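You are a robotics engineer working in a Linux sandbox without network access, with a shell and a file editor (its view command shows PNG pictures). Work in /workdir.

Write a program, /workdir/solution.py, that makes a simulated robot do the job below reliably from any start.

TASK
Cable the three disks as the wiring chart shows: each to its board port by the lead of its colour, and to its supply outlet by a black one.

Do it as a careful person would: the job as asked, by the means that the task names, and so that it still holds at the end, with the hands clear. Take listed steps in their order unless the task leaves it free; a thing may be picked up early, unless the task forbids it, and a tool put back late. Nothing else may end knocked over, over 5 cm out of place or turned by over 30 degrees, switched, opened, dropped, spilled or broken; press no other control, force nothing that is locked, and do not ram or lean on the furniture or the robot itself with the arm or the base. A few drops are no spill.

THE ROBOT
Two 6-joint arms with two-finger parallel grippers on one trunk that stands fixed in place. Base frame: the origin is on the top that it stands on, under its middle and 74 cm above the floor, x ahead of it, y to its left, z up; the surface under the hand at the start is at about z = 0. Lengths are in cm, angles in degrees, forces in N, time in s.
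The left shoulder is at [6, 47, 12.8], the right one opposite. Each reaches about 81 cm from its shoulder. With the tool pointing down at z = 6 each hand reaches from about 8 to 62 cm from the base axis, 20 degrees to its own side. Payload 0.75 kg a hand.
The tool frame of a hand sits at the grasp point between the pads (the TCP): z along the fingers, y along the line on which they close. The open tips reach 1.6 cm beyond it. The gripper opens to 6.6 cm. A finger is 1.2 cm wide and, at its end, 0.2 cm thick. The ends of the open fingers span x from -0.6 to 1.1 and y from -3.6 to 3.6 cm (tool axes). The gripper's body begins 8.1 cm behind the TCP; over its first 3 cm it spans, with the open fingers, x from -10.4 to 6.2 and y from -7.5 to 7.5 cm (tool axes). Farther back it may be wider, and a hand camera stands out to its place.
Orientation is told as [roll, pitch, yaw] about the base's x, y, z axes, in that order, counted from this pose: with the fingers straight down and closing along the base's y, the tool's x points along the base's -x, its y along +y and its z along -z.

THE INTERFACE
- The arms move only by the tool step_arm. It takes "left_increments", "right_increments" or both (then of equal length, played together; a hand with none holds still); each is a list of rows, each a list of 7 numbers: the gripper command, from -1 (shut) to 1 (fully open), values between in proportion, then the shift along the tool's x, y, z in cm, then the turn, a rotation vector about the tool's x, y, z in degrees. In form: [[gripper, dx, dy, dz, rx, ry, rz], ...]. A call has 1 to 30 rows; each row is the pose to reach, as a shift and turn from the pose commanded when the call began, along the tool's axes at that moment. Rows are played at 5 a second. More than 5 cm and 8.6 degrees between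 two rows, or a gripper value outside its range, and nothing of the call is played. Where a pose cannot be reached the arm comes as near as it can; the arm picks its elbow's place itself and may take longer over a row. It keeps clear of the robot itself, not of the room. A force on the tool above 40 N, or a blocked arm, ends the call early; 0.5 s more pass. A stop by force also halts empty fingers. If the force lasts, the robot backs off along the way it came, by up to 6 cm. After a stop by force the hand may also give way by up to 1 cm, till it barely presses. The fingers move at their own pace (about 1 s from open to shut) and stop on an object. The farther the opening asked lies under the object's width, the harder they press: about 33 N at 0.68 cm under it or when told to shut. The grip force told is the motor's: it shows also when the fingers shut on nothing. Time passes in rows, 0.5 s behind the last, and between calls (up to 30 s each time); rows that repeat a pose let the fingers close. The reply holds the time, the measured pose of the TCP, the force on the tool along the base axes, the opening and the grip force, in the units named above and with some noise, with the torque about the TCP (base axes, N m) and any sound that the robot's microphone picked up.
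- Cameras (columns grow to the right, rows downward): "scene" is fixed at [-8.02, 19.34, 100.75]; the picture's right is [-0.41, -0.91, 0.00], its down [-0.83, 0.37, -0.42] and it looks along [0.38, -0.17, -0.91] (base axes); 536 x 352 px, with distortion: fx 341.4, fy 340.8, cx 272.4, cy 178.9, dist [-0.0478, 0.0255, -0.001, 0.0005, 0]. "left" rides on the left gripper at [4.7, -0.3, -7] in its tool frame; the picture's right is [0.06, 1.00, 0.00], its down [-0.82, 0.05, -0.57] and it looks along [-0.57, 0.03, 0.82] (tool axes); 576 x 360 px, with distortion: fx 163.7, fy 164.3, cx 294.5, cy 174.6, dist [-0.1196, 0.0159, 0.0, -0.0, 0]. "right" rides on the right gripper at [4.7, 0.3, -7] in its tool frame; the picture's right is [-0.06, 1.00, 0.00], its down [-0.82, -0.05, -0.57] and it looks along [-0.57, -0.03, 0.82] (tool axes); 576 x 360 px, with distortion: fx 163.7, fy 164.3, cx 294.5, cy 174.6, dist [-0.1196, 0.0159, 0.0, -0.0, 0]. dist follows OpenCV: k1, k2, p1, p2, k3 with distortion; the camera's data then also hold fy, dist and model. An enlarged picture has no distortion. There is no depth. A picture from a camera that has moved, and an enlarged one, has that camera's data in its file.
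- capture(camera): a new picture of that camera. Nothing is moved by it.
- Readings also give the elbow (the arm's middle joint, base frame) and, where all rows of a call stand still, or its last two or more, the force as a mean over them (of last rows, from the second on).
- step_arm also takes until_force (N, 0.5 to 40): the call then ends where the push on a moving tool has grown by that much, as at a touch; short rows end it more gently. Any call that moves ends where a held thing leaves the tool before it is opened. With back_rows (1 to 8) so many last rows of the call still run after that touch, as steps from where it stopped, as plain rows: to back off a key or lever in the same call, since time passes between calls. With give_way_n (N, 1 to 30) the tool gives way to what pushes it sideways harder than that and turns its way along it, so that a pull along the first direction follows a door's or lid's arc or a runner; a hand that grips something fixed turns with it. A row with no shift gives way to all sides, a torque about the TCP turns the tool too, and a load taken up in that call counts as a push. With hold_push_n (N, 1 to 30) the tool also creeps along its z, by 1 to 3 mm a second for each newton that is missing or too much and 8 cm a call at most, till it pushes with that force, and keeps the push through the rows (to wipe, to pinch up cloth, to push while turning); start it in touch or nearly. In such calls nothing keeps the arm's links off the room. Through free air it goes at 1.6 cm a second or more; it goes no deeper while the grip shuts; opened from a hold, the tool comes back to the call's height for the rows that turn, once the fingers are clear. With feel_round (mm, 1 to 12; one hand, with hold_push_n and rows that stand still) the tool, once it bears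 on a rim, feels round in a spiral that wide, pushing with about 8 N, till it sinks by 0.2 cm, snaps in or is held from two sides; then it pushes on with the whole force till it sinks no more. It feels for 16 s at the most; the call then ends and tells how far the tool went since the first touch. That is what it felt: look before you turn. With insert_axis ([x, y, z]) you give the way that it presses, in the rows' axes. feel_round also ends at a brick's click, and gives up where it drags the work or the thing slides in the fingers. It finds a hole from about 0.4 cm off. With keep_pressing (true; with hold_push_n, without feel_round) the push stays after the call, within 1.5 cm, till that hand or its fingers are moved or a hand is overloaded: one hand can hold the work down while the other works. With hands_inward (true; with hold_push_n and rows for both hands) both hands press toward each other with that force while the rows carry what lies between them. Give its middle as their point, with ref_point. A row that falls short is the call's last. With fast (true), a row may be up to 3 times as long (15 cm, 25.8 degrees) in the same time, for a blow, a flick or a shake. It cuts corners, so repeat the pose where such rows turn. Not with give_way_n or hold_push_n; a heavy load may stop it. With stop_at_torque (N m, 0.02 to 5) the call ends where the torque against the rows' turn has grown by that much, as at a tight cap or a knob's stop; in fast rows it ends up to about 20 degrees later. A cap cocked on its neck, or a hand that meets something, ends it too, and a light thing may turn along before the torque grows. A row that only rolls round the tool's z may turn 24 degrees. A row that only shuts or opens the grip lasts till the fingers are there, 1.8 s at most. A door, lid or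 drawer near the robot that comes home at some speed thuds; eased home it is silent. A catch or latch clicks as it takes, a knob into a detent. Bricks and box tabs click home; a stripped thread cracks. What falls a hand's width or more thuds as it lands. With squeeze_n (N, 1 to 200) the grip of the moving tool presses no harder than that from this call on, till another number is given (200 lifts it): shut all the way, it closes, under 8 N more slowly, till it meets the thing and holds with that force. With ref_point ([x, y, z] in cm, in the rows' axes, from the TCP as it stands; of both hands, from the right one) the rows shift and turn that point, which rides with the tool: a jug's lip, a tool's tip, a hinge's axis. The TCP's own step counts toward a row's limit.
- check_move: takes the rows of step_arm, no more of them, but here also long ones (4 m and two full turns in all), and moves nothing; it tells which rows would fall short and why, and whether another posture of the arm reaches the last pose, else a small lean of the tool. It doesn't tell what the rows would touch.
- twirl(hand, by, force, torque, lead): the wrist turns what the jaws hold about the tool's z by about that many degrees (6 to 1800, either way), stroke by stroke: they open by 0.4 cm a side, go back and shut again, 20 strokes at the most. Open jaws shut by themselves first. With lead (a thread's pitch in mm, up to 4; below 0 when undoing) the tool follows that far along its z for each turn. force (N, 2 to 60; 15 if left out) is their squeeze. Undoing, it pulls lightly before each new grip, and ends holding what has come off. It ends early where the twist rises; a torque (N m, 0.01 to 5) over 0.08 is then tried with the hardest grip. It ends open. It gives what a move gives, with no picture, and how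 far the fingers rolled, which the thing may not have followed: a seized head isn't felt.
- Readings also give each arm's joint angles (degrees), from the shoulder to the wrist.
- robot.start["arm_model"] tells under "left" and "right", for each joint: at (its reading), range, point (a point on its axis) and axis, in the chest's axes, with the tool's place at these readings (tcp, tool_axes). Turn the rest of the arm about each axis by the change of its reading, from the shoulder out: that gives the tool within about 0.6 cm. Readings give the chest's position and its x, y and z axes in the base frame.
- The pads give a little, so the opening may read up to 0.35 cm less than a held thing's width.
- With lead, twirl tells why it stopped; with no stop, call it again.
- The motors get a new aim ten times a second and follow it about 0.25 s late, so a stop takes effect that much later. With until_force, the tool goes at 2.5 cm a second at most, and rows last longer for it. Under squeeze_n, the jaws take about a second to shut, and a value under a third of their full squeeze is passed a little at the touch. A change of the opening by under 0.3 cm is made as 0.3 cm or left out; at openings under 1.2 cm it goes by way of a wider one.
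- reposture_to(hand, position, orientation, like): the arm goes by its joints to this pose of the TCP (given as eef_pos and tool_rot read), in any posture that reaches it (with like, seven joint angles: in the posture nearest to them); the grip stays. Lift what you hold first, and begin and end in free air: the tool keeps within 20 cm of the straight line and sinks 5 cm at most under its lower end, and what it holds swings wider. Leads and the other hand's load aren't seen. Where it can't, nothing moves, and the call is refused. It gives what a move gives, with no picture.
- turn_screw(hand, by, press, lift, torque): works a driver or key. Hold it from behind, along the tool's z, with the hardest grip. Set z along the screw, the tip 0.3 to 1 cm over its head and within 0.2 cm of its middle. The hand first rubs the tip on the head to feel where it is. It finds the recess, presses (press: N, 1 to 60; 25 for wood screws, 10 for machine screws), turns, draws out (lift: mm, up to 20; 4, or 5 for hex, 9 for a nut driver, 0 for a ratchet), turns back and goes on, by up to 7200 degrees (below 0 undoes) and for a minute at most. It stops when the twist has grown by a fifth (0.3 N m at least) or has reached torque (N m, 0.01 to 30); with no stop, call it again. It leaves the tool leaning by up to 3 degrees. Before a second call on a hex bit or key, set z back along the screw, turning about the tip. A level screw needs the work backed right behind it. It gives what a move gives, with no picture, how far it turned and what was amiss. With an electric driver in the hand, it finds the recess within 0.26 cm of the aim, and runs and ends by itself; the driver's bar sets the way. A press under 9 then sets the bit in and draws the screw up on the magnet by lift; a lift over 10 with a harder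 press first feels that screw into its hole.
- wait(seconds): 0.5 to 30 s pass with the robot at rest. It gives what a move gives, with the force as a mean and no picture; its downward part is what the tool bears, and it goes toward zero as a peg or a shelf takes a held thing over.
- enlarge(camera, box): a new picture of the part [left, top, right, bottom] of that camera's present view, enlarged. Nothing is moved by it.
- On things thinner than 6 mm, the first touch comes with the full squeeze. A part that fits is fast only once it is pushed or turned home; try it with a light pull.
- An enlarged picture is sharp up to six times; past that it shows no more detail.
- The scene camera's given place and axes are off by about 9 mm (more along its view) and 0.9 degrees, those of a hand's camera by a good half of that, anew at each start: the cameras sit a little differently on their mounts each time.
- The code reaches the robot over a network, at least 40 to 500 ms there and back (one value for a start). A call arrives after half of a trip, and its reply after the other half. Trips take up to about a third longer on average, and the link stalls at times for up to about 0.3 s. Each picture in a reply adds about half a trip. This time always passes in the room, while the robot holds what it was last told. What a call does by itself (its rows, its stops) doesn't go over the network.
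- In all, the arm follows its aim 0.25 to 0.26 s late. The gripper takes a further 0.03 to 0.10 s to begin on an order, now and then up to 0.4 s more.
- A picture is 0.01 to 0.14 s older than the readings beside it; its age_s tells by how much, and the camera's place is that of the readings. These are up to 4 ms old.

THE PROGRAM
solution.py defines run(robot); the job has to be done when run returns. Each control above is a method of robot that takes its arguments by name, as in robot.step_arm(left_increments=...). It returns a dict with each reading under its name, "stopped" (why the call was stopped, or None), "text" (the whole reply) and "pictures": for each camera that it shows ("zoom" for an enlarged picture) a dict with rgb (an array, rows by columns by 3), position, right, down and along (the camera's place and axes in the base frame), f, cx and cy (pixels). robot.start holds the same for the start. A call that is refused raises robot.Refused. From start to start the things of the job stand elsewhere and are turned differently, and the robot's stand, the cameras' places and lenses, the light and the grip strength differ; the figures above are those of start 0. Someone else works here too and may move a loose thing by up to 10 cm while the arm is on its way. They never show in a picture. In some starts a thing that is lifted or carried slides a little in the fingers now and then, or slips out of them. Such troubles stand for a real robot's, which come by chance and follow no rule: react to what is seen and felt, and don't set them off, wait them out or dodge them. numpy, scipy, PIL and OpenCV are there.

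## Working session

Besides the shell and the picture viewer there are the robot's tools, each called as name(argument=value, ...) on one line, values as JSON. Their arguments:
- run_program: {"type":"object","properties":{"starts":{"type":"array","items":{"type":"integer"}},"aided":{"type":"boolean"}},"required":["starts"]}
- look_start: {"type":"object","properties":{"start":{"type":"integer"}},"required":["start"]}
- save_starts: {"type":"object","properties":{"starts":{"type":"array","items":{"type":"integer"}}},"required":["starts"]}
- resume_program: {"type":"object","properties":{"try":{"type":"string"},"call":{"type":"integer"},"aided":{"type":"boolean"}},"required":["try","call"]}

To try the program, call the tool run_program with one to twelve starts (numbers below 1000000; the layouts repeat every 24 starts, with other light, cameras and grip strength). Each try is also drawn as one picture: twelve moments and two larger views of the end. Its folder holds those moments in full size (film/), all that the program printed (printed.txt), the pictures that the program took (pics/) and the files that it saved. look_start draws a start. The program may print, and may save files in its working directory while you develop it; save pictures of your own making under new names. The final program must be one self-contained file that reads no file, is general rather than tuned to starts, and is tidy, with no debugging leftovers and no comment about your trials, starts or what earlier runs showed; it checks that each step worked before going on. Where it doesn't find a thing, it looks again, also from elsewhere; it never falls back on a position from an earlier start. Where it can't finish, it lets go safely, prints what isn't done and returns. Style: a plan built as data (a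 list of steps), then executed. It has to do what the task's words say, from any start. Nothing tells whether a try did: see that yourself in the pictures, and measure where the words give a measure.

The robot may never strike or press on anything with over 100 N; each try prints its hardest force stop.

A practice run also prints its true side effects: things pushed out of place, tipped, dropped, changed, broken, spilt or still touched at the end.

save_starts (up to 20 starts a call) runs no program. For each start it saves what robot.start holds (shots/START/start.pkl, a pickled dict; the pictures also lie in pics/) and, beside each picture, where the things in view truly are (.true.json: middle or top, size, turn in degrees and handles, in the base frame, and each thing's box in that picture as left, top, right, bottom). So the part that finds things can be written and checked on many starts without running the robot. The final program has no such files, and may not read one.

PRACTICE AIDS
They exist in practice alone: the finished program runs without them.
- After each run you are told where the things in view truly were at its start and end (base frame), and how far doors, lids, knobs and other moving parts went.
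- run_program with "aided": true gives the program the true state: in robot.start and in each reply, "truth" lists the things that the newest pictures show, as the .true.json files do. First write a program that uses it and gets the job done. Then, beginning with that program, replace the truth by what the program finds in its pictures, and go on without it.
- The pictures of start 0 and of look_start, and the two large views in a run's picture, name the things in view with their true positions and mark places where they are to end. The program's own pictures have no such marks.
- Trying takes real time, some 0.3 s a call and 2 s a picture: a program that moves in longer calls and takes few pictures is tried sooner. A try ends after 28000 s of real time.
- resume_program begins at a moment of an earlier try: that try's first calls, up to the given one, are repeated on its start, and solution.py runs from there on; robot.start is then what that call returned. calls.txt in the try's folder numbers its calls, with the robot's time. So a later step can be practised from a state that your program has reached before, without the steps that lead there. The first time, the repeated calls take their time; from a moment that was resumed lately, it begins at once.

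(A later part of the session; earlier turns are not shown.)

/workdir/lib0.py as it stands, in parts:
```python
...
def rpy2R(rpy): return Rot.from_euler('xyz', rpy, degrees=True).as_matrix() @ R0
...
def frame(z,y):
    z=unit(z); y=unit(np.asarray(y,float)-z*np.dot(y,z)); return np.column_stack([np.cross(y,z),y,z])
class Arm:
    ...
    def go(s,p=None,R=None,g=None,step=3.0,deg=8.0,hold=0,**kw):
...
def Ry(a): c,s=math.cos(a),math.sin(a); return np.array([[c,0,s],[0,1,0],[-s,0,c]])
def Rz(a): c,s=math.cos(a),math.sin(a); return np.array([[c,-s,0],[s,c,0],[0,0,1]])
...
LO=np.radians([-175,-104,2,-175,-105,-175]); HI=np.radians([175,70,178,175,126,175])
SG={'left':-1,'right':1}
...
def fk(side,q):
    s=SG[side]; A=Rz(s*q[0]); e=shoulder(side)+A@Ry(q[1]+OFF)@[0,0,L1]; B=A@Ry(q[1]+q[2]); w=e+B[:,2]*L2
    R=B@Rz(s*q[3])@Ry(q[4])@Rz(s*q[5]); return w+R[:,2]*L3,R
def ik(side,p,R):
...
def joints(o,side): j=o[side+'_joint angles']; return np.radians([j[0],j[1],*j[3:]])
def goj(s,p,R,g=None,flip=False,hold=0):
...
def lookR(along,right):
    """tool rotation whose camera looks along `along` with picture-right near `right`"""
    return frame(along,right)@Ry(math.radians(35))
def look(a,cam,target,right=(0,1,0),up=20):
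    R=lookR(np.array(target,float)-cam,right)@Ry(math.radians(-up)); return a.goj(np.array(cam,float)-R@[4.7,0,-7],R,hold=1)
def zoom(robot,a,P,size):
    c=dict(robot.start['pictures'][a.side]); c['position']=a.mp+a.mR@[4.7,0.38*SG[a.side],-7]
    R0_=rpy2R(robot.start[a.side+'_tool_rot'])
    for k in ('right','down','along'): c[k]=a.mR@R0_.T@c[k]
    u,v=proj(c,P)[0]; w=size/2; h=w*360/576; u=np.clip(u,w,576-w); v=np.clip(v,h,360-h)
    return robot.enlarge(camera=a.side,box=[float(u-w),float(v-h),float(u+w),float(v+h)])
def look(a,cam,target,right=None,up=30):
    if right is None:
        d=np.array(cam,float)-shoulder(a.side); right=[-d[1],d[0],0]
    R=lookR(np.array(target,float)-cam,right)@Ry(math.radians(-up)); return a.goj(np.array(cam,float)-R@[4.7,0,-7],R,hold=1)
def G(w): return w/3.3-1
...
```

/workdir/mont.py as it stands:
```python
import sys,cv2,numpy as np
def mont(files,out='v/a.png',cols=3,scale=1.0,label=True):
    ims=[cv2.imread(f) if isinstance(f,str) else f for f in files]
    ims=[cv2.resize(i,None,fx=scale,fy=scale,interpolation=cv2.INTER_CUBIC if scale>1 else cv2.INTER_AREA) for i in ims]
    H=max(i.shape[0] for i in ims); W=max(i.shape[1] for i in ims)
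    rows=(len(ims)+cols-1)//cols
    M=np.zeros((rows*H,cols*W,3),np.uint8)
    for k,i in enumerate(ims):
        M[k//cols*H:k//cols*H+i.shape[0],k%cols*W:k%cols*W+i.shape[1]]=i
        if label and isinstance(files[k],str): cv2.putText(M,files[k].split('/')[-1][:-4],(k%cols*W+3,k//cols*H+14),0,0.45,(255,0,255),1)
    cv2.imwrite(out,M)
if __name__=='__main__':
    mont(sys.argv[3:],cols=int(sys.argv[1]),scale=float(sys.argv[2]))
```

View /workdir/v/a.png

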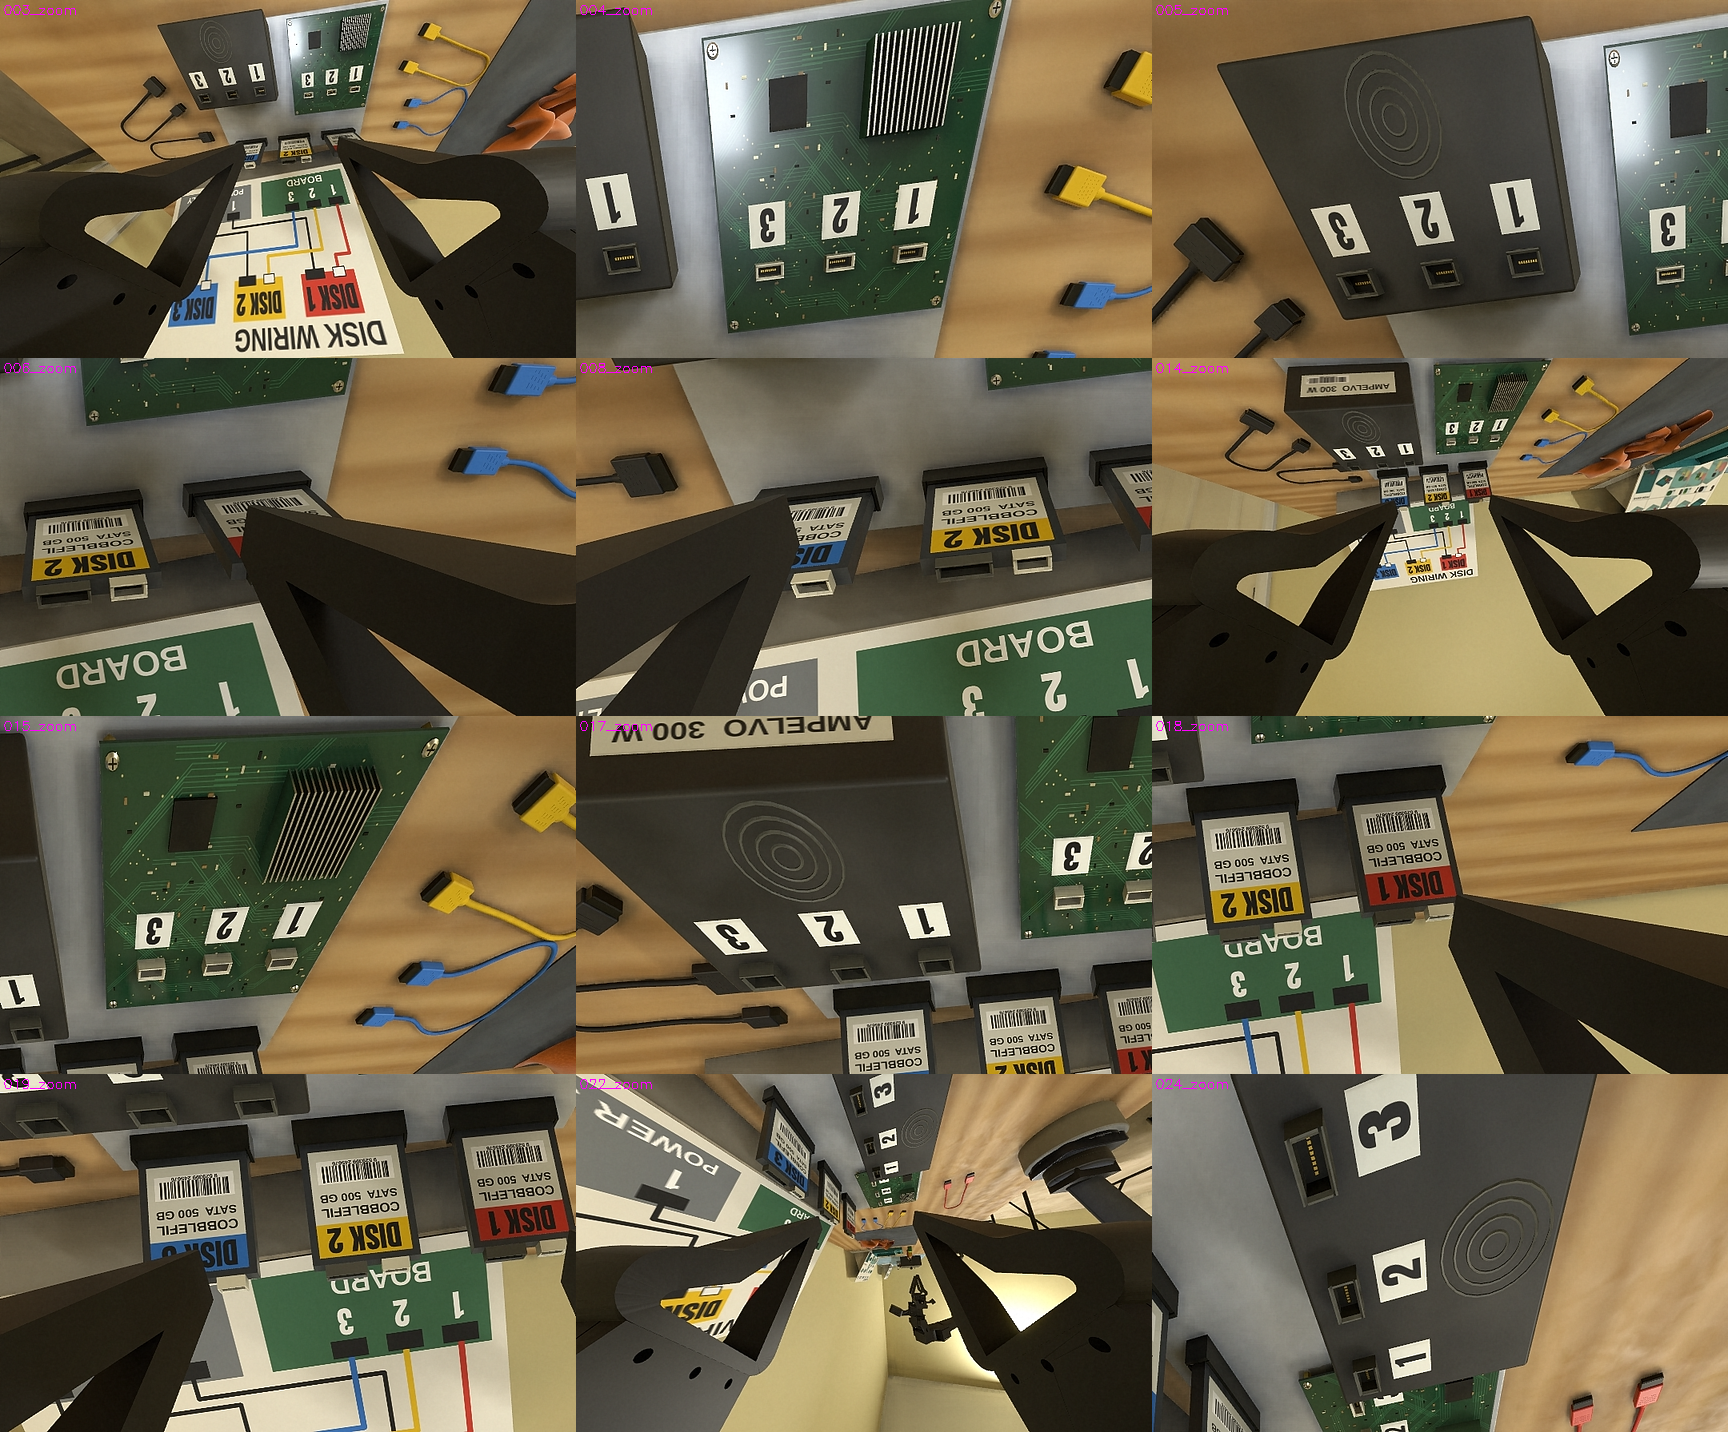

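```bash
cd /workdir; cat > ba0.py <<'EOF'
from lib0 import *
import json
from scipy.optimize import least_squares
D='runs/009_start0/pics/'
def cam(n):
    c=json.load(open(D+n+'_zoom.json')); return c
off={'004':(576,0),'005':(1152,0),'006':(0,358),'008':(576,358),'015':(0,716),'017':(576,716),'018':(1152,716),'019':(0,1074),'024':(1152,1074)}
view={'004':0,'005':0,'006':0,'008':0,'015':1,'017':1,'018':1,'019':1,'024':2}
P0=dict(tx=33,ty=-3,tyaw=-5,bx0=-9,bx1=2,by0=1,by1=11,bz=0.8,bl0=-3,bl1=-1,blw=0.9,bs2=6,bp=3,bsz=1.6,
 px0=-9,px1=1.5,py0=-14,py1=-1,pz=6,pl0=-3,pl1=-1,plw=0.9,ps2=-8,pp=3.6,psz=6.8,psx=0,
 dx=10,dp=8,dlw=2.5,dl0=3,dl1=9,dsx=10.5,dsz=10.5,dd=1.5,dw=-1.2)
obs=[]
def quad(n,f,pts):
    for i,p in enumerate(pts):
        if p: obs.append((n,f,i,p))
def blab(k): return lambda p:[(p['bl0'],y-p['blw'],p['bz']) for y in [p['bs2']+(2-k)*p['bp']]]+[(p['bl0'],p['bs2']+(2-k)*p['bp']+p['blw'],p['bz']),(p['bl1'],p['bs2']+(2-k)*p['bp']+p['blw'],p['bz']),(p['bl1'],p['bs2']+(2-k)*p['bp']-p['blw'],p['bz'])]
def plab(k): return lambda p:[(p[a],p['ps2']+(2-k)*p['pp']+s*p['plw'],p['pz']) for a,s in (('pl0',-1),('pl0',1),('pl1',1),('pl1',-1))]
def dlab(k): return lambda p:[(p['dx'],(2-k)*p['dp']+s*p['dlw'],p[a]) for a,s in (('dl0',-1),('dl0',1),('dl1',1),('dl1',-1))]
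board=lambda p:[(p[a],p[b],p['bz']) for a,b in (('bx0','by0'),('bx0','by1'),('bx1','by1'),('bx1','by0'))]
psu=lambda p:[(p[a],p[b],p['pz']) for a,b in (('px0','py0'),('px0','py1'),('px1','py1'),('px1','py0'))]
bs=lambda p:[(0,p['bs2']+(2-k)*p['bp'],p['bsz']) for k in (3,2,1)]
ps=lambda p:[(p['psx'],p['ps2']+(2-k)*p['pp'],p['psz']) for k in (3,2,1)]
ds=lambda p:[(p['dsx'],(2-k)*p['dp']+p[a],p['dsz']) for k in (3,2,1) for a in ('dw','dd')]
quad('004',board,[(702,38),None,(947,306),(729,332)])
quad('004',blab(3),[(750,204),(786,199),(785,242),(751,247)]);quad('004',blab(2),[(823,193),(860,189),(855,233),(822,238)]);quad('004',blab(1),[(898,184),(937,180),(928,223),(893,228)])
quad('004',bs,[(769,271),(840,262),(912,253)])
quad('005',psu,[(1218,64),(1532,16),(1575,289),(1346,319)])
quad('005',plab(3),[(1311,210),(1353,204),(1369,251),(1330,256)]);quad('005',plab(2),[(1399,198),(1443,192),(1452,240),(1411,245)]);quad('005',plab(1),[(1490,185),(1536,179),(1539,228),(1496,234)])
quad('005',ps,[(1357,284),(1440,274),(1525,264)])
quad('006',dlab(2),[(39,512),(137,502),(145,567),(32,581)]); quad('006',ds,[None,None,(63,599),(128,591)])
quad('008',dlab(2),[(936,484),(1043,472),(1056,539),(930,553)]); quad('008',ds,[None,(813,586),(964,570),(1032,562)])
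quad('015',board,[(100,742),(450,727),(303,992),(108,1007)])
quad('015',blab(3),[(136,914),(176,912),(170,947),(135,949)]);quad('015',blab(2),[(209,910),(249,908),(240,942),(204,944)]);quad('015',blab(1),[(283,904),(323,902),(309,936),(272,938)])
quad('015',bs,[(151,974),(216,969),(282,964)])
quad('017',psu,[None,(946,776),(982,972),(722,993)])
quad('017',plab(3),[(694,922),(742,919),(767,951),(722,954)]);quad('017',plab(2),[(800,915),(846,912),(861,944),(818,947)]);quad('017',plab(1),[(899,907),(944,904),(950,936),(908,939)])
quad('017',ps,[(762,981),(850,974),(938,966)])
quad('019',dlab(3),[(150,1165),(243,1157),(248,1263)]);quad('019',dlab(2),[(315,1153),(403,1144),(413,1249),(318,1259)]);quad('019',dlab(1),[(466,1140),(553,1132),(569,1235),(474,1244)])
quad('019',ds,[None,(232,1288),None,(395,1274),(505,1257),(552,1250)])
quad('024',plab(3),[(1417,1083),(1419,1160),(1359,1176),(1344,1100)]);quad('024',plab(2),[(1425,1240),(1427,1286),(1384,1298),(1375,1252)])
quad('024',ps,[(1310,1160),(1349,1298),(1366,1379)]); quad('024',psu,[None,(1526,1365),(1346,1408)])
W=[('005',(30,-31.2,.5),(1208,252)),('005',(34.3,-29.2,.6),(1280,318)),('004',(32.3,18.1,.45),(1074,185)),('004',(38.9,21.8,.45),(1088,295)),('006',(38.9,21.8,.45),(520,379)),('006',(43.7,21,.45),(474,461)),('008',(40.9,-26.5,.45),(645,473)),
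 ('015',(32.3,18.1,.45),(447,892)),('015',(38.9,21.8,.45),(420,974)),('015',(43.7,21,.45),(375,1016)),('018',(43.7,21,.45),(1590,754)),('017',(45.7,-26.5,.55),(762,1016)),('024',(16.2,7.5,.45),(1581,1410)),('024',(11.5,6.5,.45),(1648,1388))]
C={n:cam(n) for n in off}
keys=list(P0)
def pr(n,x,X):
    c=C[n]; d=x[len(keys)+6*view[n]:][:6]; R=Rot.from_rotvec(d[3:],degrees=True).as_matrix()@np.array([c['right'],c['down'],c['along']]).T
    q=R.T@(np.array(X)-c['position']-d[:3]); return np.array([c['f']*q[0]/q[2]+c['cx'],c['f']*q[1]/q[2]+c['cy']])+off[n]
def res(x):
    p=dict(zip(keys,x)); T=Rz(math.radians(p['tyaw'])); r=[]
    for n,f,i,u in obs: r+=list(pr(n,x,T@f(p)[i]+[p['tx'],p['ty'],0])-u)
    for n,X,u in W: r+=list((pr(n,x,X)-u)*0.6)
    return np.r_[r,x[len(keys):]*0.3]
s=least_squares(res,np.r_[list(P0.values()),np.zeros(18)],loss='soft_l1')
print({k:round(float(v),2) for k,v in zip(keys,s.x)}); print(s.x[len(keys):].reshape(-1,6).round(2)); print(np.abs(s.fun).mean(),np.abs(s.fun).max(), s.fun[-46:-18].round(1))
EOF
python3 ba0.py
```

```text
{'tx': 34.47, 'ty': -4.67, 'tyaw': -0.22, 'bx0': -10.31, 'bx1': 3.4, 'by0': 0.63, 'by1': 15.53, 'bz': 2.16, 'bl0': -3.47, 'bl1': -1.35, 'blw': 1.11, 'bs2': 7.95, 'bp': 4.4, 'bsz': 2.78, 'px0': -10.22, 'px1': -0.53, 'py0': -15.37, 'py1': -2.27, 'pz': 7.69, 'pl0': -5.3, 'pl1': -3.4, 'plw': 1.0, 'ps2': -8.97, 'pp': 4.47, 'psz': 8.28, 'psx': -2.07, 'dx': 8.25, 'dp': 10.36, 'dlw': 3.0, 'dl0': 3.43, 'dl1': 11.03, 'dsx': 8.88, 'dsz': 12.01, 'dd': 1.67, 'dw': -1.48}
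[[ 0.39  1.23 -0.28 -2.68 -2.11 -3.32]
 [ 0.9   1.41  1.04  0.8  -1.75 -1.2 ]
 [-0.15  1.2   1.35 -3.65 -0.54 -0.55]]
1.3395266240597086 23.355758682330816 [ 1.2 -0.4 -0.1  0.  -0.6 -0.3 -0.8 -0.1  0.5  0.   0.6  0.6 -0.8  0.1
 -0.4 -0.7  1.5  0.4 -0.   2.1 -0.1  1.5  0.7 -0.8  0.2 -1.2  0.2  0. ]
```

```bash
cd /workdir; cat > geo.py <<'EOF'
from lib0 import *
import json,sys,glob
from scipy.optimize import least_squares
from scipy.ndimage import map_coordinates
def box_edges(b):
    x0,x1,y0,y1,z0,z1=b; E=[]
    for y in (y0,y1):
        for z in (z0,z1): E.append(((x0,y,z),(x1,y,z)))
    for x in (x0,x1):
        for z in (z0,z1): E.append(((x,y0,z),(x,y1,z)))
        for y in (y0,y1): E.append(((x,y,z0),(x,y,z1)))
    return E
def loop(P): return [(P[i],P[(i+1)%len(P)]) for i in range(len(P))]
def rectz(x0,x1,y0,y1,z): return loop([(x0,y0,z),(x0,y1,z),(x1,y1,z),(x1,y0,z)])
def rectx(x,y0,y1,z0,z1): return loop([(x,y0,z0),(x,y1,z0),(x,y1,z1),(x,y0,z1)])
def hidden(C,X,B,eps=0.03):
    B=np.asarray(B,float); lo=B[:,0::2]+eps; hi=B[:,1::2]-eps; d=(X-C)[:,None,:]; d=np.where(np.abs(d)<1e-9,1e-9,d)
    t0=(lo-C)/d; t1=(hi-C)/d; a=np.minimum(t0,t1).max(2); b=np.maximum(t0,t1).min(2)
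    return ((a<b)&(a<1)&(b>0)).any(1)
class V:
    def __init__(s,f,grp):
        c=json.load(open(f[:-4]+'.json')); s.im=cv2.imread(f); s.f,s.c=c['f'],np.array([c['cx'],c['cy']]); s.p0=np.array(c['position'])
        s.R0=Rot.from_matrix(np.array([c['right'],c['down'],c['along']]).T).as_matrix(); s.g=grp; s.name=f
        s.sm=cv2.GaussianBlur(np.sqrt(s.im.astype(np.float32)),(0,0),0.7)
    def pose(s,d): s.p=s.p0+d[:3]; s.R=Rot.from_rotvec(d[3:],degrees=True).as_matrix()@s.R0
    def pr(s,X): q=(X-s.p)@s.R; return q[:,:2]/np.maximum(q[:,2:],1e-3)*s.f+s.c
def search(v,U,N,rng):
    o=np.arange(-rng-1,rng+1.01,0.5); T=np.c_[-N[:,1],N[:,0]]; pf=0
    for k in (-2,0,2):
        Q=(U[:,None]+o[None,:,None]*N[:,None]+k*T[:,None]).astype(np.float32); pf=pf+cv2.remap(v.sm,Q[...,0],Q[...,1],cv2.INTER_LINEAR,borderMode=cv2.BORDER_REPLICATE)/3
    g=np.linalg.norm(pf[:,2:]-pf[:,:-2],axis=2); o=o[1:-1]
    pk=np.zeros_like(g); pk[:,1:-1]=np.where((g[:,1:-1]>=g[:,2:])&(g[:,1:-1]>g[:,:-2]),g[:,1:-1],0)
    i=np.clip((pk*np.exp(-0.5*(o/rng*1.3)**2)).argmax(1),1,len(o)-2); r=np.arange(len(U)); a,b,c=g[r,i-1],g[r,i],g[r,i+1]
    return o[i]+0.25*(a-c)/np.minimum(a-2*b+c,-1e-6),pk[r,i]
def fit(model,P,free,views,D,rngs,prior=0.3,toW=None,extra=None):
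    for rng in rngs:
        E,B=model(P); E=np.array(E,float); obs=[]
        for v in views:
            v.pose(D[v.g]); R,t=toW(P); A=E[:,0]@R.T+t; Z=E[:,1]@R.T+t
            n=np.clip(np.linalg.norm(v.pr(A)-v.pr(Z),axis=1)/6,2,30).astype(int); i=np.repeat(np.arange(len(E)),n); s=np.concatenate([(np.arange(k)+1)/(k+1) for k in n])[:,None]
            X=A[i]*(1-s)+Z[i]*s; U=v.pr(X); T=v.pr(X+0.01*(Z-A)[i])-U; N=np.c_[-T[:,1],T[:,0]]/(np.linalg.norm(T,axis=1)[:,None]+1e-9)
            ok=(U>4).all(1)&(U<np.array(v.im.shape[1::-1])-4).all(1)&((X-v.p)@v.R[:,2]>1)&~hidden(R.T@(v.p-t),(X-t)@R,B)
            q=(U-v.c)/v.f; ok&=~((np.abs(q[:,0])>0.27)&(q[:,1]>-0.3)) if getattr(v,'mask',True) else True
            if ok.sum()<3: continue
            i,s,U,N=i[ok],s[ok],U[ok],N[ok]; d,g=search(v,U,N,rng); ok=g>0.25
            obs.append((v,i[ok],s[ok],(U+d[:,None]*N)[ok],N[ok],np.minimum(g[ok],1.0)))
        gs=sorted(set(v.g for v in views))
        def res(x):
            p=dict(P); p.update(zip(free,x)); E=np.array(model(p)[0],float); R,t=toW(p); E=E@R.T+t; r=[]; dd=dict(zip(gs,x[len(free):].reshape(-1,6)))
            for v,i,s,U,N,w in obs:
                v.pose(dd[v.g]); r.append(((v.pr(E[i,0]*(1-s)+E[i,1]*s)-U)*N).sum(1)*w)
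            if extra: r.append(extra(p,dd))
            return np.concatenate(r+[x[len(free):]*prior,(x[:len(free)]-x0[:len(free)])*1.0])
        x0=np.r_[[P[k] for k in free],np.concatenate([D[g] for g in gs])]
        s=least_squares(res,x0,loss='cauchy',f_scale=max(rng/4,0.6),max_nfev=8)
        P.update(zip(free,map(float,s.x))); D.update(zip(gs,s.x[len(free):].reshape(-1,6))); print(rng,len(s.fun),np.median(np.abs(s.fun)).round(2))
def draw(model,P,v,D,toW,k=1.5):
    E,B=model(P); E=np.array(E,float); R,t=toW(P); v.pose(D[v.g]); s=np.linspace(0,1,60)[None,:,None]
    X=(E[:,:1]*(1-s)+E[:,1:]*s).reshape(-1,3); X=X[~hidden(R.T@(v.p-t),X,B)]@R.T+t; X=X[(X-v.p)@v.R[:,2]>1]
    im=cv2.resize((np.sqrt(v.im/255.)*255).astype(np.uint8),None,fx=k,fy=k,interpolation=cv2.INTER_CUBIC)
    for u,w in ((v.pr(X)+0.5)*k-0.5).round().astype(int):
        if 0<=u<im.shape[1] and 0<=w<im.shape[0]: im[w,u]=(255,0,255)
    return im
EOF
cat > traym.py <<'EOF'
from geo import *
def model(p):
    B=[(p['tx0'],p['tx1'],p['ty0'],p['ty1'],0,p['tz']),(p['bx0'],p['bx1'],p['by0'],p['by1'],p['bz']-0.16,p['bz']),(p['px0'],p['px1'],p['py0'],p['py1'],p['tz'],p['pz']),(p['hx0'],p['hx1'],p['hy0'],p['hy1'],p['bz'],p['hz'])]; E=[]
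    for k in (1,0,-1):
        y=p['bs2']+k*p['bp']; E+=rectz(p['bl0'],p['bl1'],y-p['blw'],y+p['blw'],p['bz']); B.append((-p['bsa'],p['bsa'],y-p['bsb'],y+p['bsb'],p['bz'],p['bsz']))
        y=p['ps2']+k*p['pp']; E+=rectz(p['pl0'],p['pl1'],y-p['plw'],y+p['plw'],p['pz']); B.append((p['psx']-p['psa'],p['psx']+p['psa'],y-p['psb'],y+p['psb'],p['pz'],p['psz']))
        y=k*p['dp']; E+=rectx(p['dx'],y-p['dlw'],y+p['dlw'],p['dl0'],p['dl1']); E.append(((p['dx'],y-p['dlw'],p['dlb']),(p['dx'],y+p['dlw'],p['dlb'])))
        B.append((p['dx'],2*p['dsx']-p['dx'],y-p['dW'],y+p['dW'],p['tz'],p['dz'])); B.append((p['dsx']-p['fa'],p['dsx']+p['fa'],y-p['fb'],y+p['fb'],p['tz'],p['fz']))
        B.append((p['dsx']-p['bsa'],p['dsx']+p['bsa'],y+p['dd']-p['bsb'],y+p['dd']+p['bsb'],p['dz'],p['dsz']))
        B.append((p['dsx']-p['bsa'],p['dsx']+p['bsa'],y+p['dw']-p['wsb'],y+p['dw']+p['wsb'],p['dz'],p['dsz']))
    for b in B: E+=box_edges(b)
    return E,B
def toW(p): return Rz(math.radians(p['tyaw'])),np.array([p['tx'],p['ty'],0])
EOF
cat > ba1.py <<'EOF'
from traym import *
from mont import mont
P={'tx': 34.47, 'ty': -4.67, 'tyaw': -0.22, 'bx0': -10.31, 'bx1': 3.4, 'by0': 0.63, 'by1': 15.53, 'bz': 2.16, 'bl0': -3.47, 'bl1': -1.35, 'blw': 1.11, 'bs2': 7.95, 'bp': 4.4, 'bsz': 2.85, 'px0': -10.22, 'px1': -0.53, 'py0': -15.37, 'py1': -2.27, 'pz': 7.69, 'pl0': -5.3, 'pl1': -3.4, 'plw': 1.0, 'ps2': -8.97, 'pp': 4.47, 'psz': 8.38, 'psx': -2.07, 'dx': 8.25, 'dp': 10.36, 'dlw': 3.0, 'dl0': 3.43, 'dl1': 11.03, 'dsx': 8.88, 'dsz': 12.01, 'dd': 1.67, 'dw': -1.48,
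'tx0':-11,'tx1':12,'ty0':-16,'ty1':16,'tz':1.5,'hx0':-9,'hx1':-5,'hy0':9.5,'hy1':13.5,'hz':3.5,'bsa':0.45,'bsb':0.9,'psa':0.62,'psb':0.9,'wsb':1.35,'dlb':8.7,'dW':3.5,'dz':11.4,'fa':1.1,'fb':3.8,'fz':2.8}
D={0:np.array([0.39,1.23,-0.28,-2.68,-2.11,-3.32]),1:np.array([0.9,1.41,1.04,0.8,-1.75,-1.2]),2:np.array([-0.15,1.2,1.35,-3.65,-0.54,-0.55])}
d='runs/009_start0/pics/'
views=[V(d+n+'_zoom.png',g) for g,ns in enumerate((['003','004','005','006','008'],['014','015','017','018','019'],['022','023','024','025','026'])) for n in ns]
free=[k for k in P if k not in ('tx','ty','tyaw','dp','bz')]
fit(model,P,free,views,D,[10,8,6,4,3,2],toW=toW)
print({k:round(v,2) for k,v in P.items()},D)
pickle.dump((P,D),open('ba1.pkl','wb'))
mont([draw(model,P,views[i],D,toW) for i in (1,2,3,6,9,12)],cols=2)
EOF
time python3 ba1.py
```

```text
10 9553 1.0
8 9335 0.65
6 9243 0.39
4 9185 0.3
3 9157 0.24
2 9009 0.2
{'tx': 34.47, 'ty': -4.67, 'tyaw': -0.22, 'bx0': -10.28, 'bx1': 3.53, 'by0': 0.7, 'by1': 15.48, 'bz': 2.16, 'bl0': -3.46, 'bl1': -1.27, 'blw': 1.1, 'bs2': 8.12, 'bp': 4.45, 'bsz': 2.95, 'px0': -10.2, 'px1': -0.45, 'py0': -15.37, 'py1': -2.17, 'pz': 7.48, 'pl0': -5.34, 'pl1': -3.35, 'plw': 0.99, 'ps2': -8.88, 'pp': 4.44, 'psz': 8.14, 'psx': -2.08, 'dx': 8.28, 'dp': 10.36, 'dlw': 2.97, 'dl0': 3.54, 'dl1': 10.97, 'dsx': 8.87, 'dsz': 12.13, 'dd': 1.8, 'dw': -1.36, 'tx0': -9.4, 'tx1': 11.64, 'ty0': -16.2, 'ty1': 16.22, 'tz': 1.26, 'hx0': -9.28, 'hx1': -5.74, 'hy0': 9.59, 'hy1': 12.88, 'hz': 3.53, 'bsa': 0.41, 'bsb': 0.89, 'psa': 0.41, 'psb': 0.66, 'wsb': 1.31, 'dlb': 8.73, 'dW': 2.97, 'dz': 10.97, 'fa': 0.88, 'fb': 3.75, 'fz': 3.09} {0: array([ 0.50373252,  1.02060278, -0.34987674, -1.95397878, -1.85758806,
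       -3.26916232]), 1: array([ 0.705466  ,  1.06257721,  0.69656777,  1.74539903, -2.51694299,
       -0.78490806]), 2: array([ 0.05203803,  1.40902438,  0.23100299, -2.42014264,  0.27005089,
       -0.63556199])}
real	0m11.830s
user	0m18.260s
sys	0m0.416s
```

View /workdir/v/a.png

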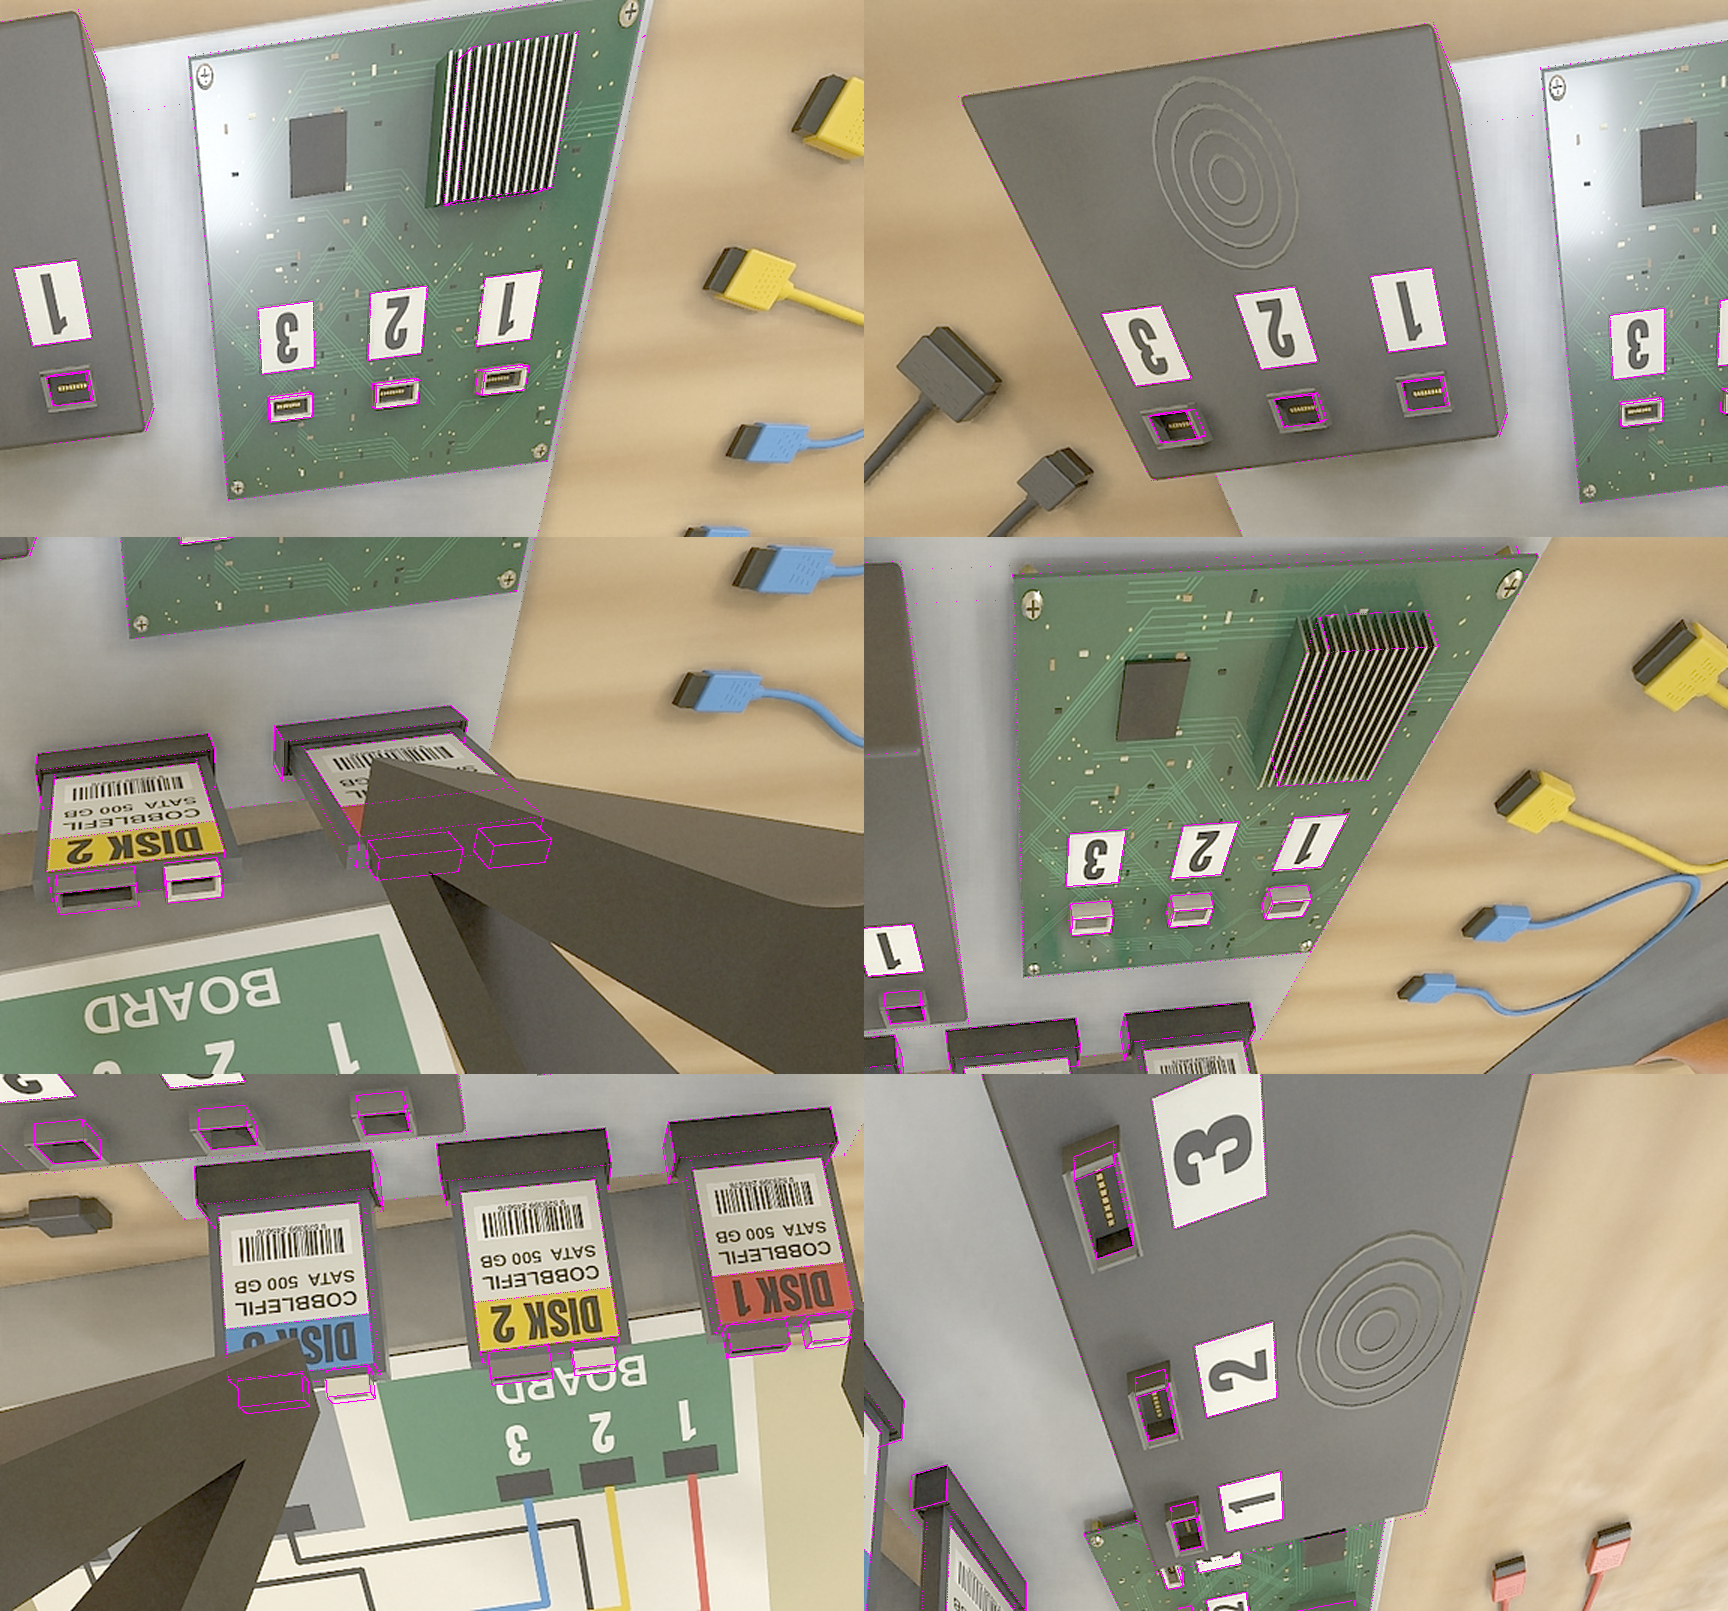

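```bash
cd /workdir; cat lib0.py > solution.py; cat >> solution.py <<'EOF'
def run(robot):
    L,R=Arm(robot,'left'),Arm(robot,'right')
    L.goj([25,20,30],L.R,g=G(1.6))
    look(R,[25,-22,34],[25,15,34],right=[-1,0,0],up=5)
    R.go(g=1)
    look(R,[25,-22,34],[25,15,34],right=[-1,0,0],up=22)
    T=np.array([25,15,27.])
    L.goj(T,rpy2R([0,0,0])); zoom(robot,R,T+[0,0,9],200); zoom(robot,R,T+[0,0,2],96)
    L.goj(T,rpy2R([0,0,-90])); zoom(robot,R,T+[0,0,9],200); zoom(robot,R,T+[0,0,2],96)
    L.goj(T+[0,0,7],frame([0,-1,0],[1,0,0])); zoom(robot,R,T+[0,8,9],150)
    L.goj(T,rpy2R([0,0,90])); zoom(robot,R,T+[0,0,9],200)
EOF
```

```text
(no output)
```

run_program(starts=[0], aided=true)

```text
start 0: the program ran to its end; ended at 27 s after 15 calls; force stops 0; side effects: none; picture: runs/011_start0/film.png
truly, at the start (base frame, cm): red data lead middle [11.9, 16.0, 0.2]; red data plug middle [11.5, 6.5, 0.4], turned 102.0 degrees; red data plug middle [16.2, 7.5, 0.4], turned 102.0 degrees; black power lead middle [15.4, -26.2, 0.3]; black power plug middle [12.4, -17.1, 0.4], turned -86.0 degrees; black power plug middle [17.2, -16.8, 0.6], turned -86.0 degrees; yellow data lead middle [33.0, 27.6, 0.2]; yellow data plug middle [27.8, 19.7, 0.4], turned 71.0 degrees; yellow data plug middle [32.3, 18.1, 0.4], turned 71.0 degrees; black power lead middle [35.9, -38.6, 0.3]; black power plug middle [30.0, -31.2, 0.4], turned -66.0 degrees; black power plug middle [34.3, -29.2, 0.6], turned -66.0 degrees; blue data lead middle [42.3, 29.7, 0.2]; blue data plug middle [38.9, 21.8, 0.4], turned 96.0 degrees; blue data plug middle [43.7, 21.0, 0.4], turned 71.0 degrees; black power lead middle [43.3, -35.7, 0.3]
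truly, at the end (base frame, cm): red data lead middle [11.9, 16.0, 0.2]; red data plug middle [11.5, 6.5, 0.4], turned 102.0 degrees; red data plug middle [16.2, 7.5, 0.4], turned 102.0 degrees; black power lead middle [15.4, -26.2, 0.3]; black power plug middle [12.4, -17.1, 0.4], turned -86.0 degrees; black power plug middle [17.2, -16.8, 0.6], turned -86.0 degrees; yellow data lead middle [33.0, 27.6, 0.2]; yellow data plug middle [27.8, 19.7, 0.4], turned 71.0 degrees; yellow data plug middle [32.3, 18.1, 0.4], turned 71.0 degrees; black power lead middle [35.9, -38.6, 0.3]; black power plug middle [30.0, -31.2, 0.4], turned -66.0 degrees; black power plug middle [34.3, -29.2, 0.6], turned -66.0 degrees; blue data lead middle [42.3, 29.7, 0.2]; blue data plug middle [38.9, 21.8, 0.4], turned 96.0 degrees; blue data plug middle [43.7, 21.0, 0.4], turned 71.0 degrees; black power lead middle [43.3, -35.7, 0.3]
left cmdj [25. 20. 30.] err [ 0.37 -0.34 -0.35] rot [ 0.2 -0.   0.1] F [ 7.  -9.4  6.7] w 1.61 t 1.3 J [54.7, -2.7, 0.0, 80.0, 0.0, 103.6, 54.6] [ 55.  -4.  80.   0. 104.  55.]
right cmdj [ 25.   -13.59  34.57] err [ 0.15  0.08 -0.32] rot [-0.4  0.5  0.3] F [8.5 7.3 6.8] w 6.6 t 5.4 J [40.1, -20.1, 0.0, 107.5, 51.4, 58.2, -64.3] [ 40. -21. 108.  51.  58. -64.]
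right cmd [ 25.   -13.59  34.57] err [ 0.15  0.09 -0.32] rot [-0.4  0.5  0.2] F [7.5 7.1 7.1] w 6.6 t 6.5 J [40.1, -20.1, 0.0, 107.6, 51.4, 58.2, -64.3]
right cmdj [ 25.   -14.12  37.  ] err [ 0.21  0.02 -0.17] rot [-0.2 -0.   0.1] F [8.1 6.2 4.9] w 6.6 t 8.1 J [35.0, -23.5, 0.0, 116.0, 75.7, 55.5, -83.9] [ 35. -24. 116.  76.  55. -84.]
left cmdj [25. 15. 27.] err [-0.22  0.55  0.07] rot [0.3 0.1 0.1] F [-5.  10.4 -7.4] w 1.61 t 9.3 J [59.2, 2.2, 0.0, 79.2, 0.0, 99.0, 59.2] [59.  3. 78. -0. 99. 59.]
left cmdj [25. 15. 27.] err [-0.13  0.21  0.14] rot [ 0.  -0.1  0.6] F [-2.8  5.2 -0.9] w 1.61 t 13.3 J [59.3, 2.6, 0.0, 78.6, 0.0, 98.8, -30.1] [ 59.   3.  78.  -0.  99. -31.]
left cmdj [25. 15. 34.] err [-0.07 -0.18 -0.17] rot [ 0.4  0.2 -0.9] F [ 9.9 -5.4  2.3] w 1.61 t 17.9 J [32.4, -22.3, 0.0, 129.4, 99.6, 59.9, -109.4] [  32.  -23.  130.  100.   59. -110.]
left cmdj [25. 15. 27.] err [-0.04  0.17  0.13] rot [-0.5 -0.3 -0.4] F [-6.2 11.5 -9.1] w 1.61 t 26.8 J [59.2, 2.4, 0.0, 78.9, 0.0, 98.1, 148.8] [ 59.   3.  78.  -0.  99. 149.]
```

```bash
cd /workdir; D=$(ls -d runs/*/ | tail -1); python3 - $D <<'EOF'
import sys,glob,json,cv2,numpy as np
from mont import mont
ims=[]
for f in sorted(glob.glob(sys.argv[1]+'pics/*zoom.png')):
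    c=json.load(open(f[:-4]+'.json')); im=(np.sqrt(cv2.imread(f)/255.)*255).astype(np.uint8)
    R=np.array([c['right'],c['down'],c['along']]); K=np.array([[c['f'],0,c['cx']],[0,c['f'],c['cy']],[0,0,1]])
    s=18 if c['f']<700 and len(ims)%2==0 or len(ims)>3 else 45
    # plane y=15 : columns x, rows -z
    W=576;H=576; z1=27+(H-70)/s if s==18 else 27+10
    if len(ims)==4: z1=50
    A=np.array([[1/s,0,25-W/2/s],[0,0,15],[0,-1/s,z1]])-np.outer(c['position'],[0,0,1])
    o=cv2.warpPerspective(im,K@R@A,(W,H),flags=cv2.WARP_INVERSE_MAP|cv2.INTER_CUBIC)
    st=2 if s==18 else 1
    for k in range(-30,31,st):
        for j in range(-30,31,st): cv2.circle(o,(int(W/2+k*s),int((z1-27-j)*s)),2 if (k==0 or j==0) else 1,(255,0,255),-1)
    ims.append(o)
mont(ims)
EOF
```

```text
(no output)
```

View /workdir/v/a.png

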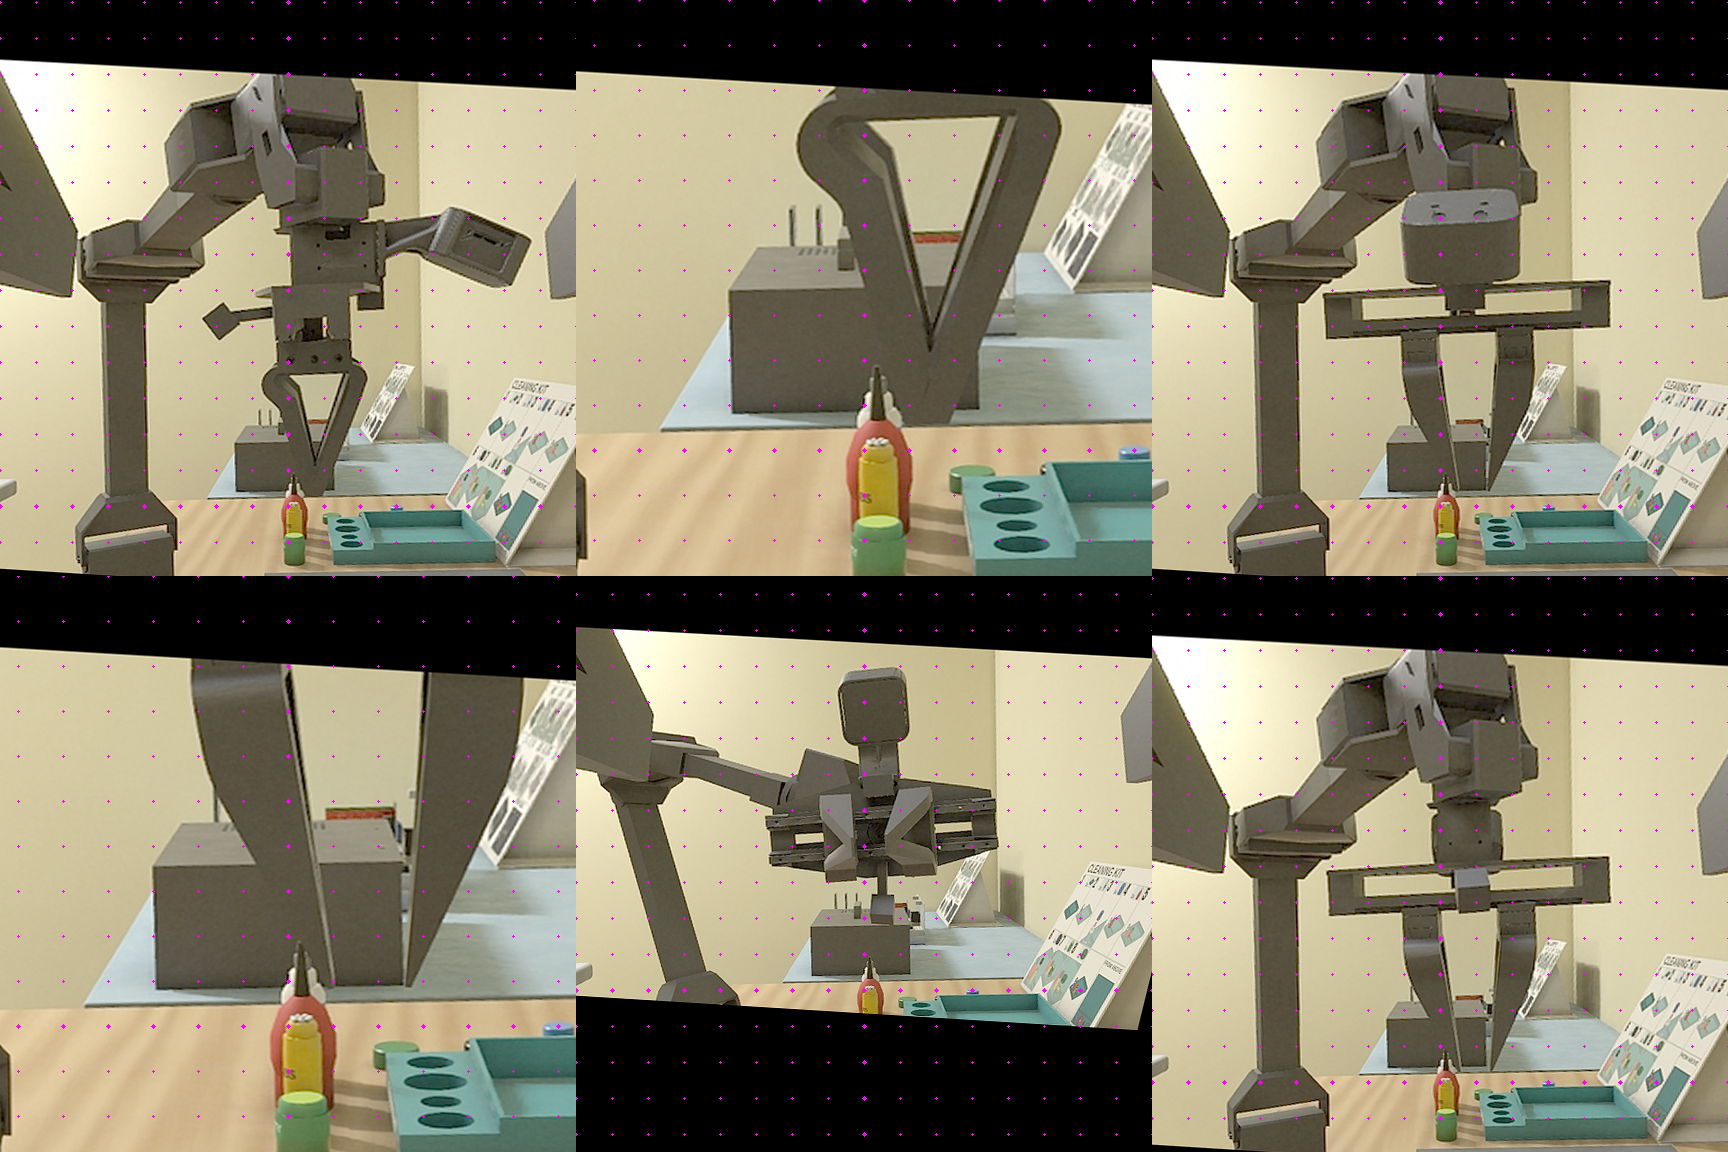

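```bash
cd /workdir; cat lib0.py > solution.py; cat >> solution.py <<'EOF'
def run(robot):
    import builtins,io,contextlib
    L,R=Arm(robot,'left'),Arm(robot,'right')
    rng=np.random.default_rng(1); log=[]
    with contextlib.redirect_stdout(io.StringIO()):
      for A,B in ((L,R),(R,L)):
        s=SG[B.side]; B.goj([22,-30*s,30],rpy2R([0,0,0])); n=0
        while n<22:
            cam=np.array([rng.uniform(10,38),rng.uniform(-6,28)*s-3,rng.uniform(24,40)]); tg=np.array([31,-3,3.])
            az=math.radians(rng.uniform(-100,100)-30*s)
            Q=lookR(tg-cam,[-math.sin(az),math.cos(az),0])@Ry(math.radians(-rng.uniform(22,30))); p=cam-Q@[4.7,0,-7]
            if Q[2,2]>-0.2 or p[2]<20 or (p+Q@[-12,0,-12])[0]>48 or (p+Q@[-12,0,-12])[2]<18: continue
            q0=joints(A.o,A.side); c=sorted(ik(A.side,p,Q),key=lambda q:np.abs(q-q0).sum())
            if not c or c[0][2]<0.6 or abs(c[0][4])<0.3 or c[0][4]*q0[4]<0 or (c[0]<LO+0.1).any() or (c[0]>HI-0.1).any(): continue
            ps=[fk(A.side,q0+(c[0]-q0)*t) for t in np.linspace(0,1,20)]
            if any(min(a[2],(a+b@[-12,0,-12])[2])<17 or (a+b@[-12,0,-12])[0]>50 or a[0]>46 or (a-b[:,2]*20)[0]<8 and abs((a-b[:,2]*20)[1])<14 for a,b in ps): continue
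            o=A.goj(p,Q,hold=2); n+=1
            z=robot.enlarge(camera=A.side,box=[150,0,440,181])['pictures']['zoom']
            log.append(dict(side=A.side,o={k:v for k,v in o.items() if k not in('truth','pictures')},pic=z,cmd=c[0],prev=q0))
    pickle.dump(log,open('cal.pkl','wb')); print(len(log))
EOF
```

```text
(no output)
```

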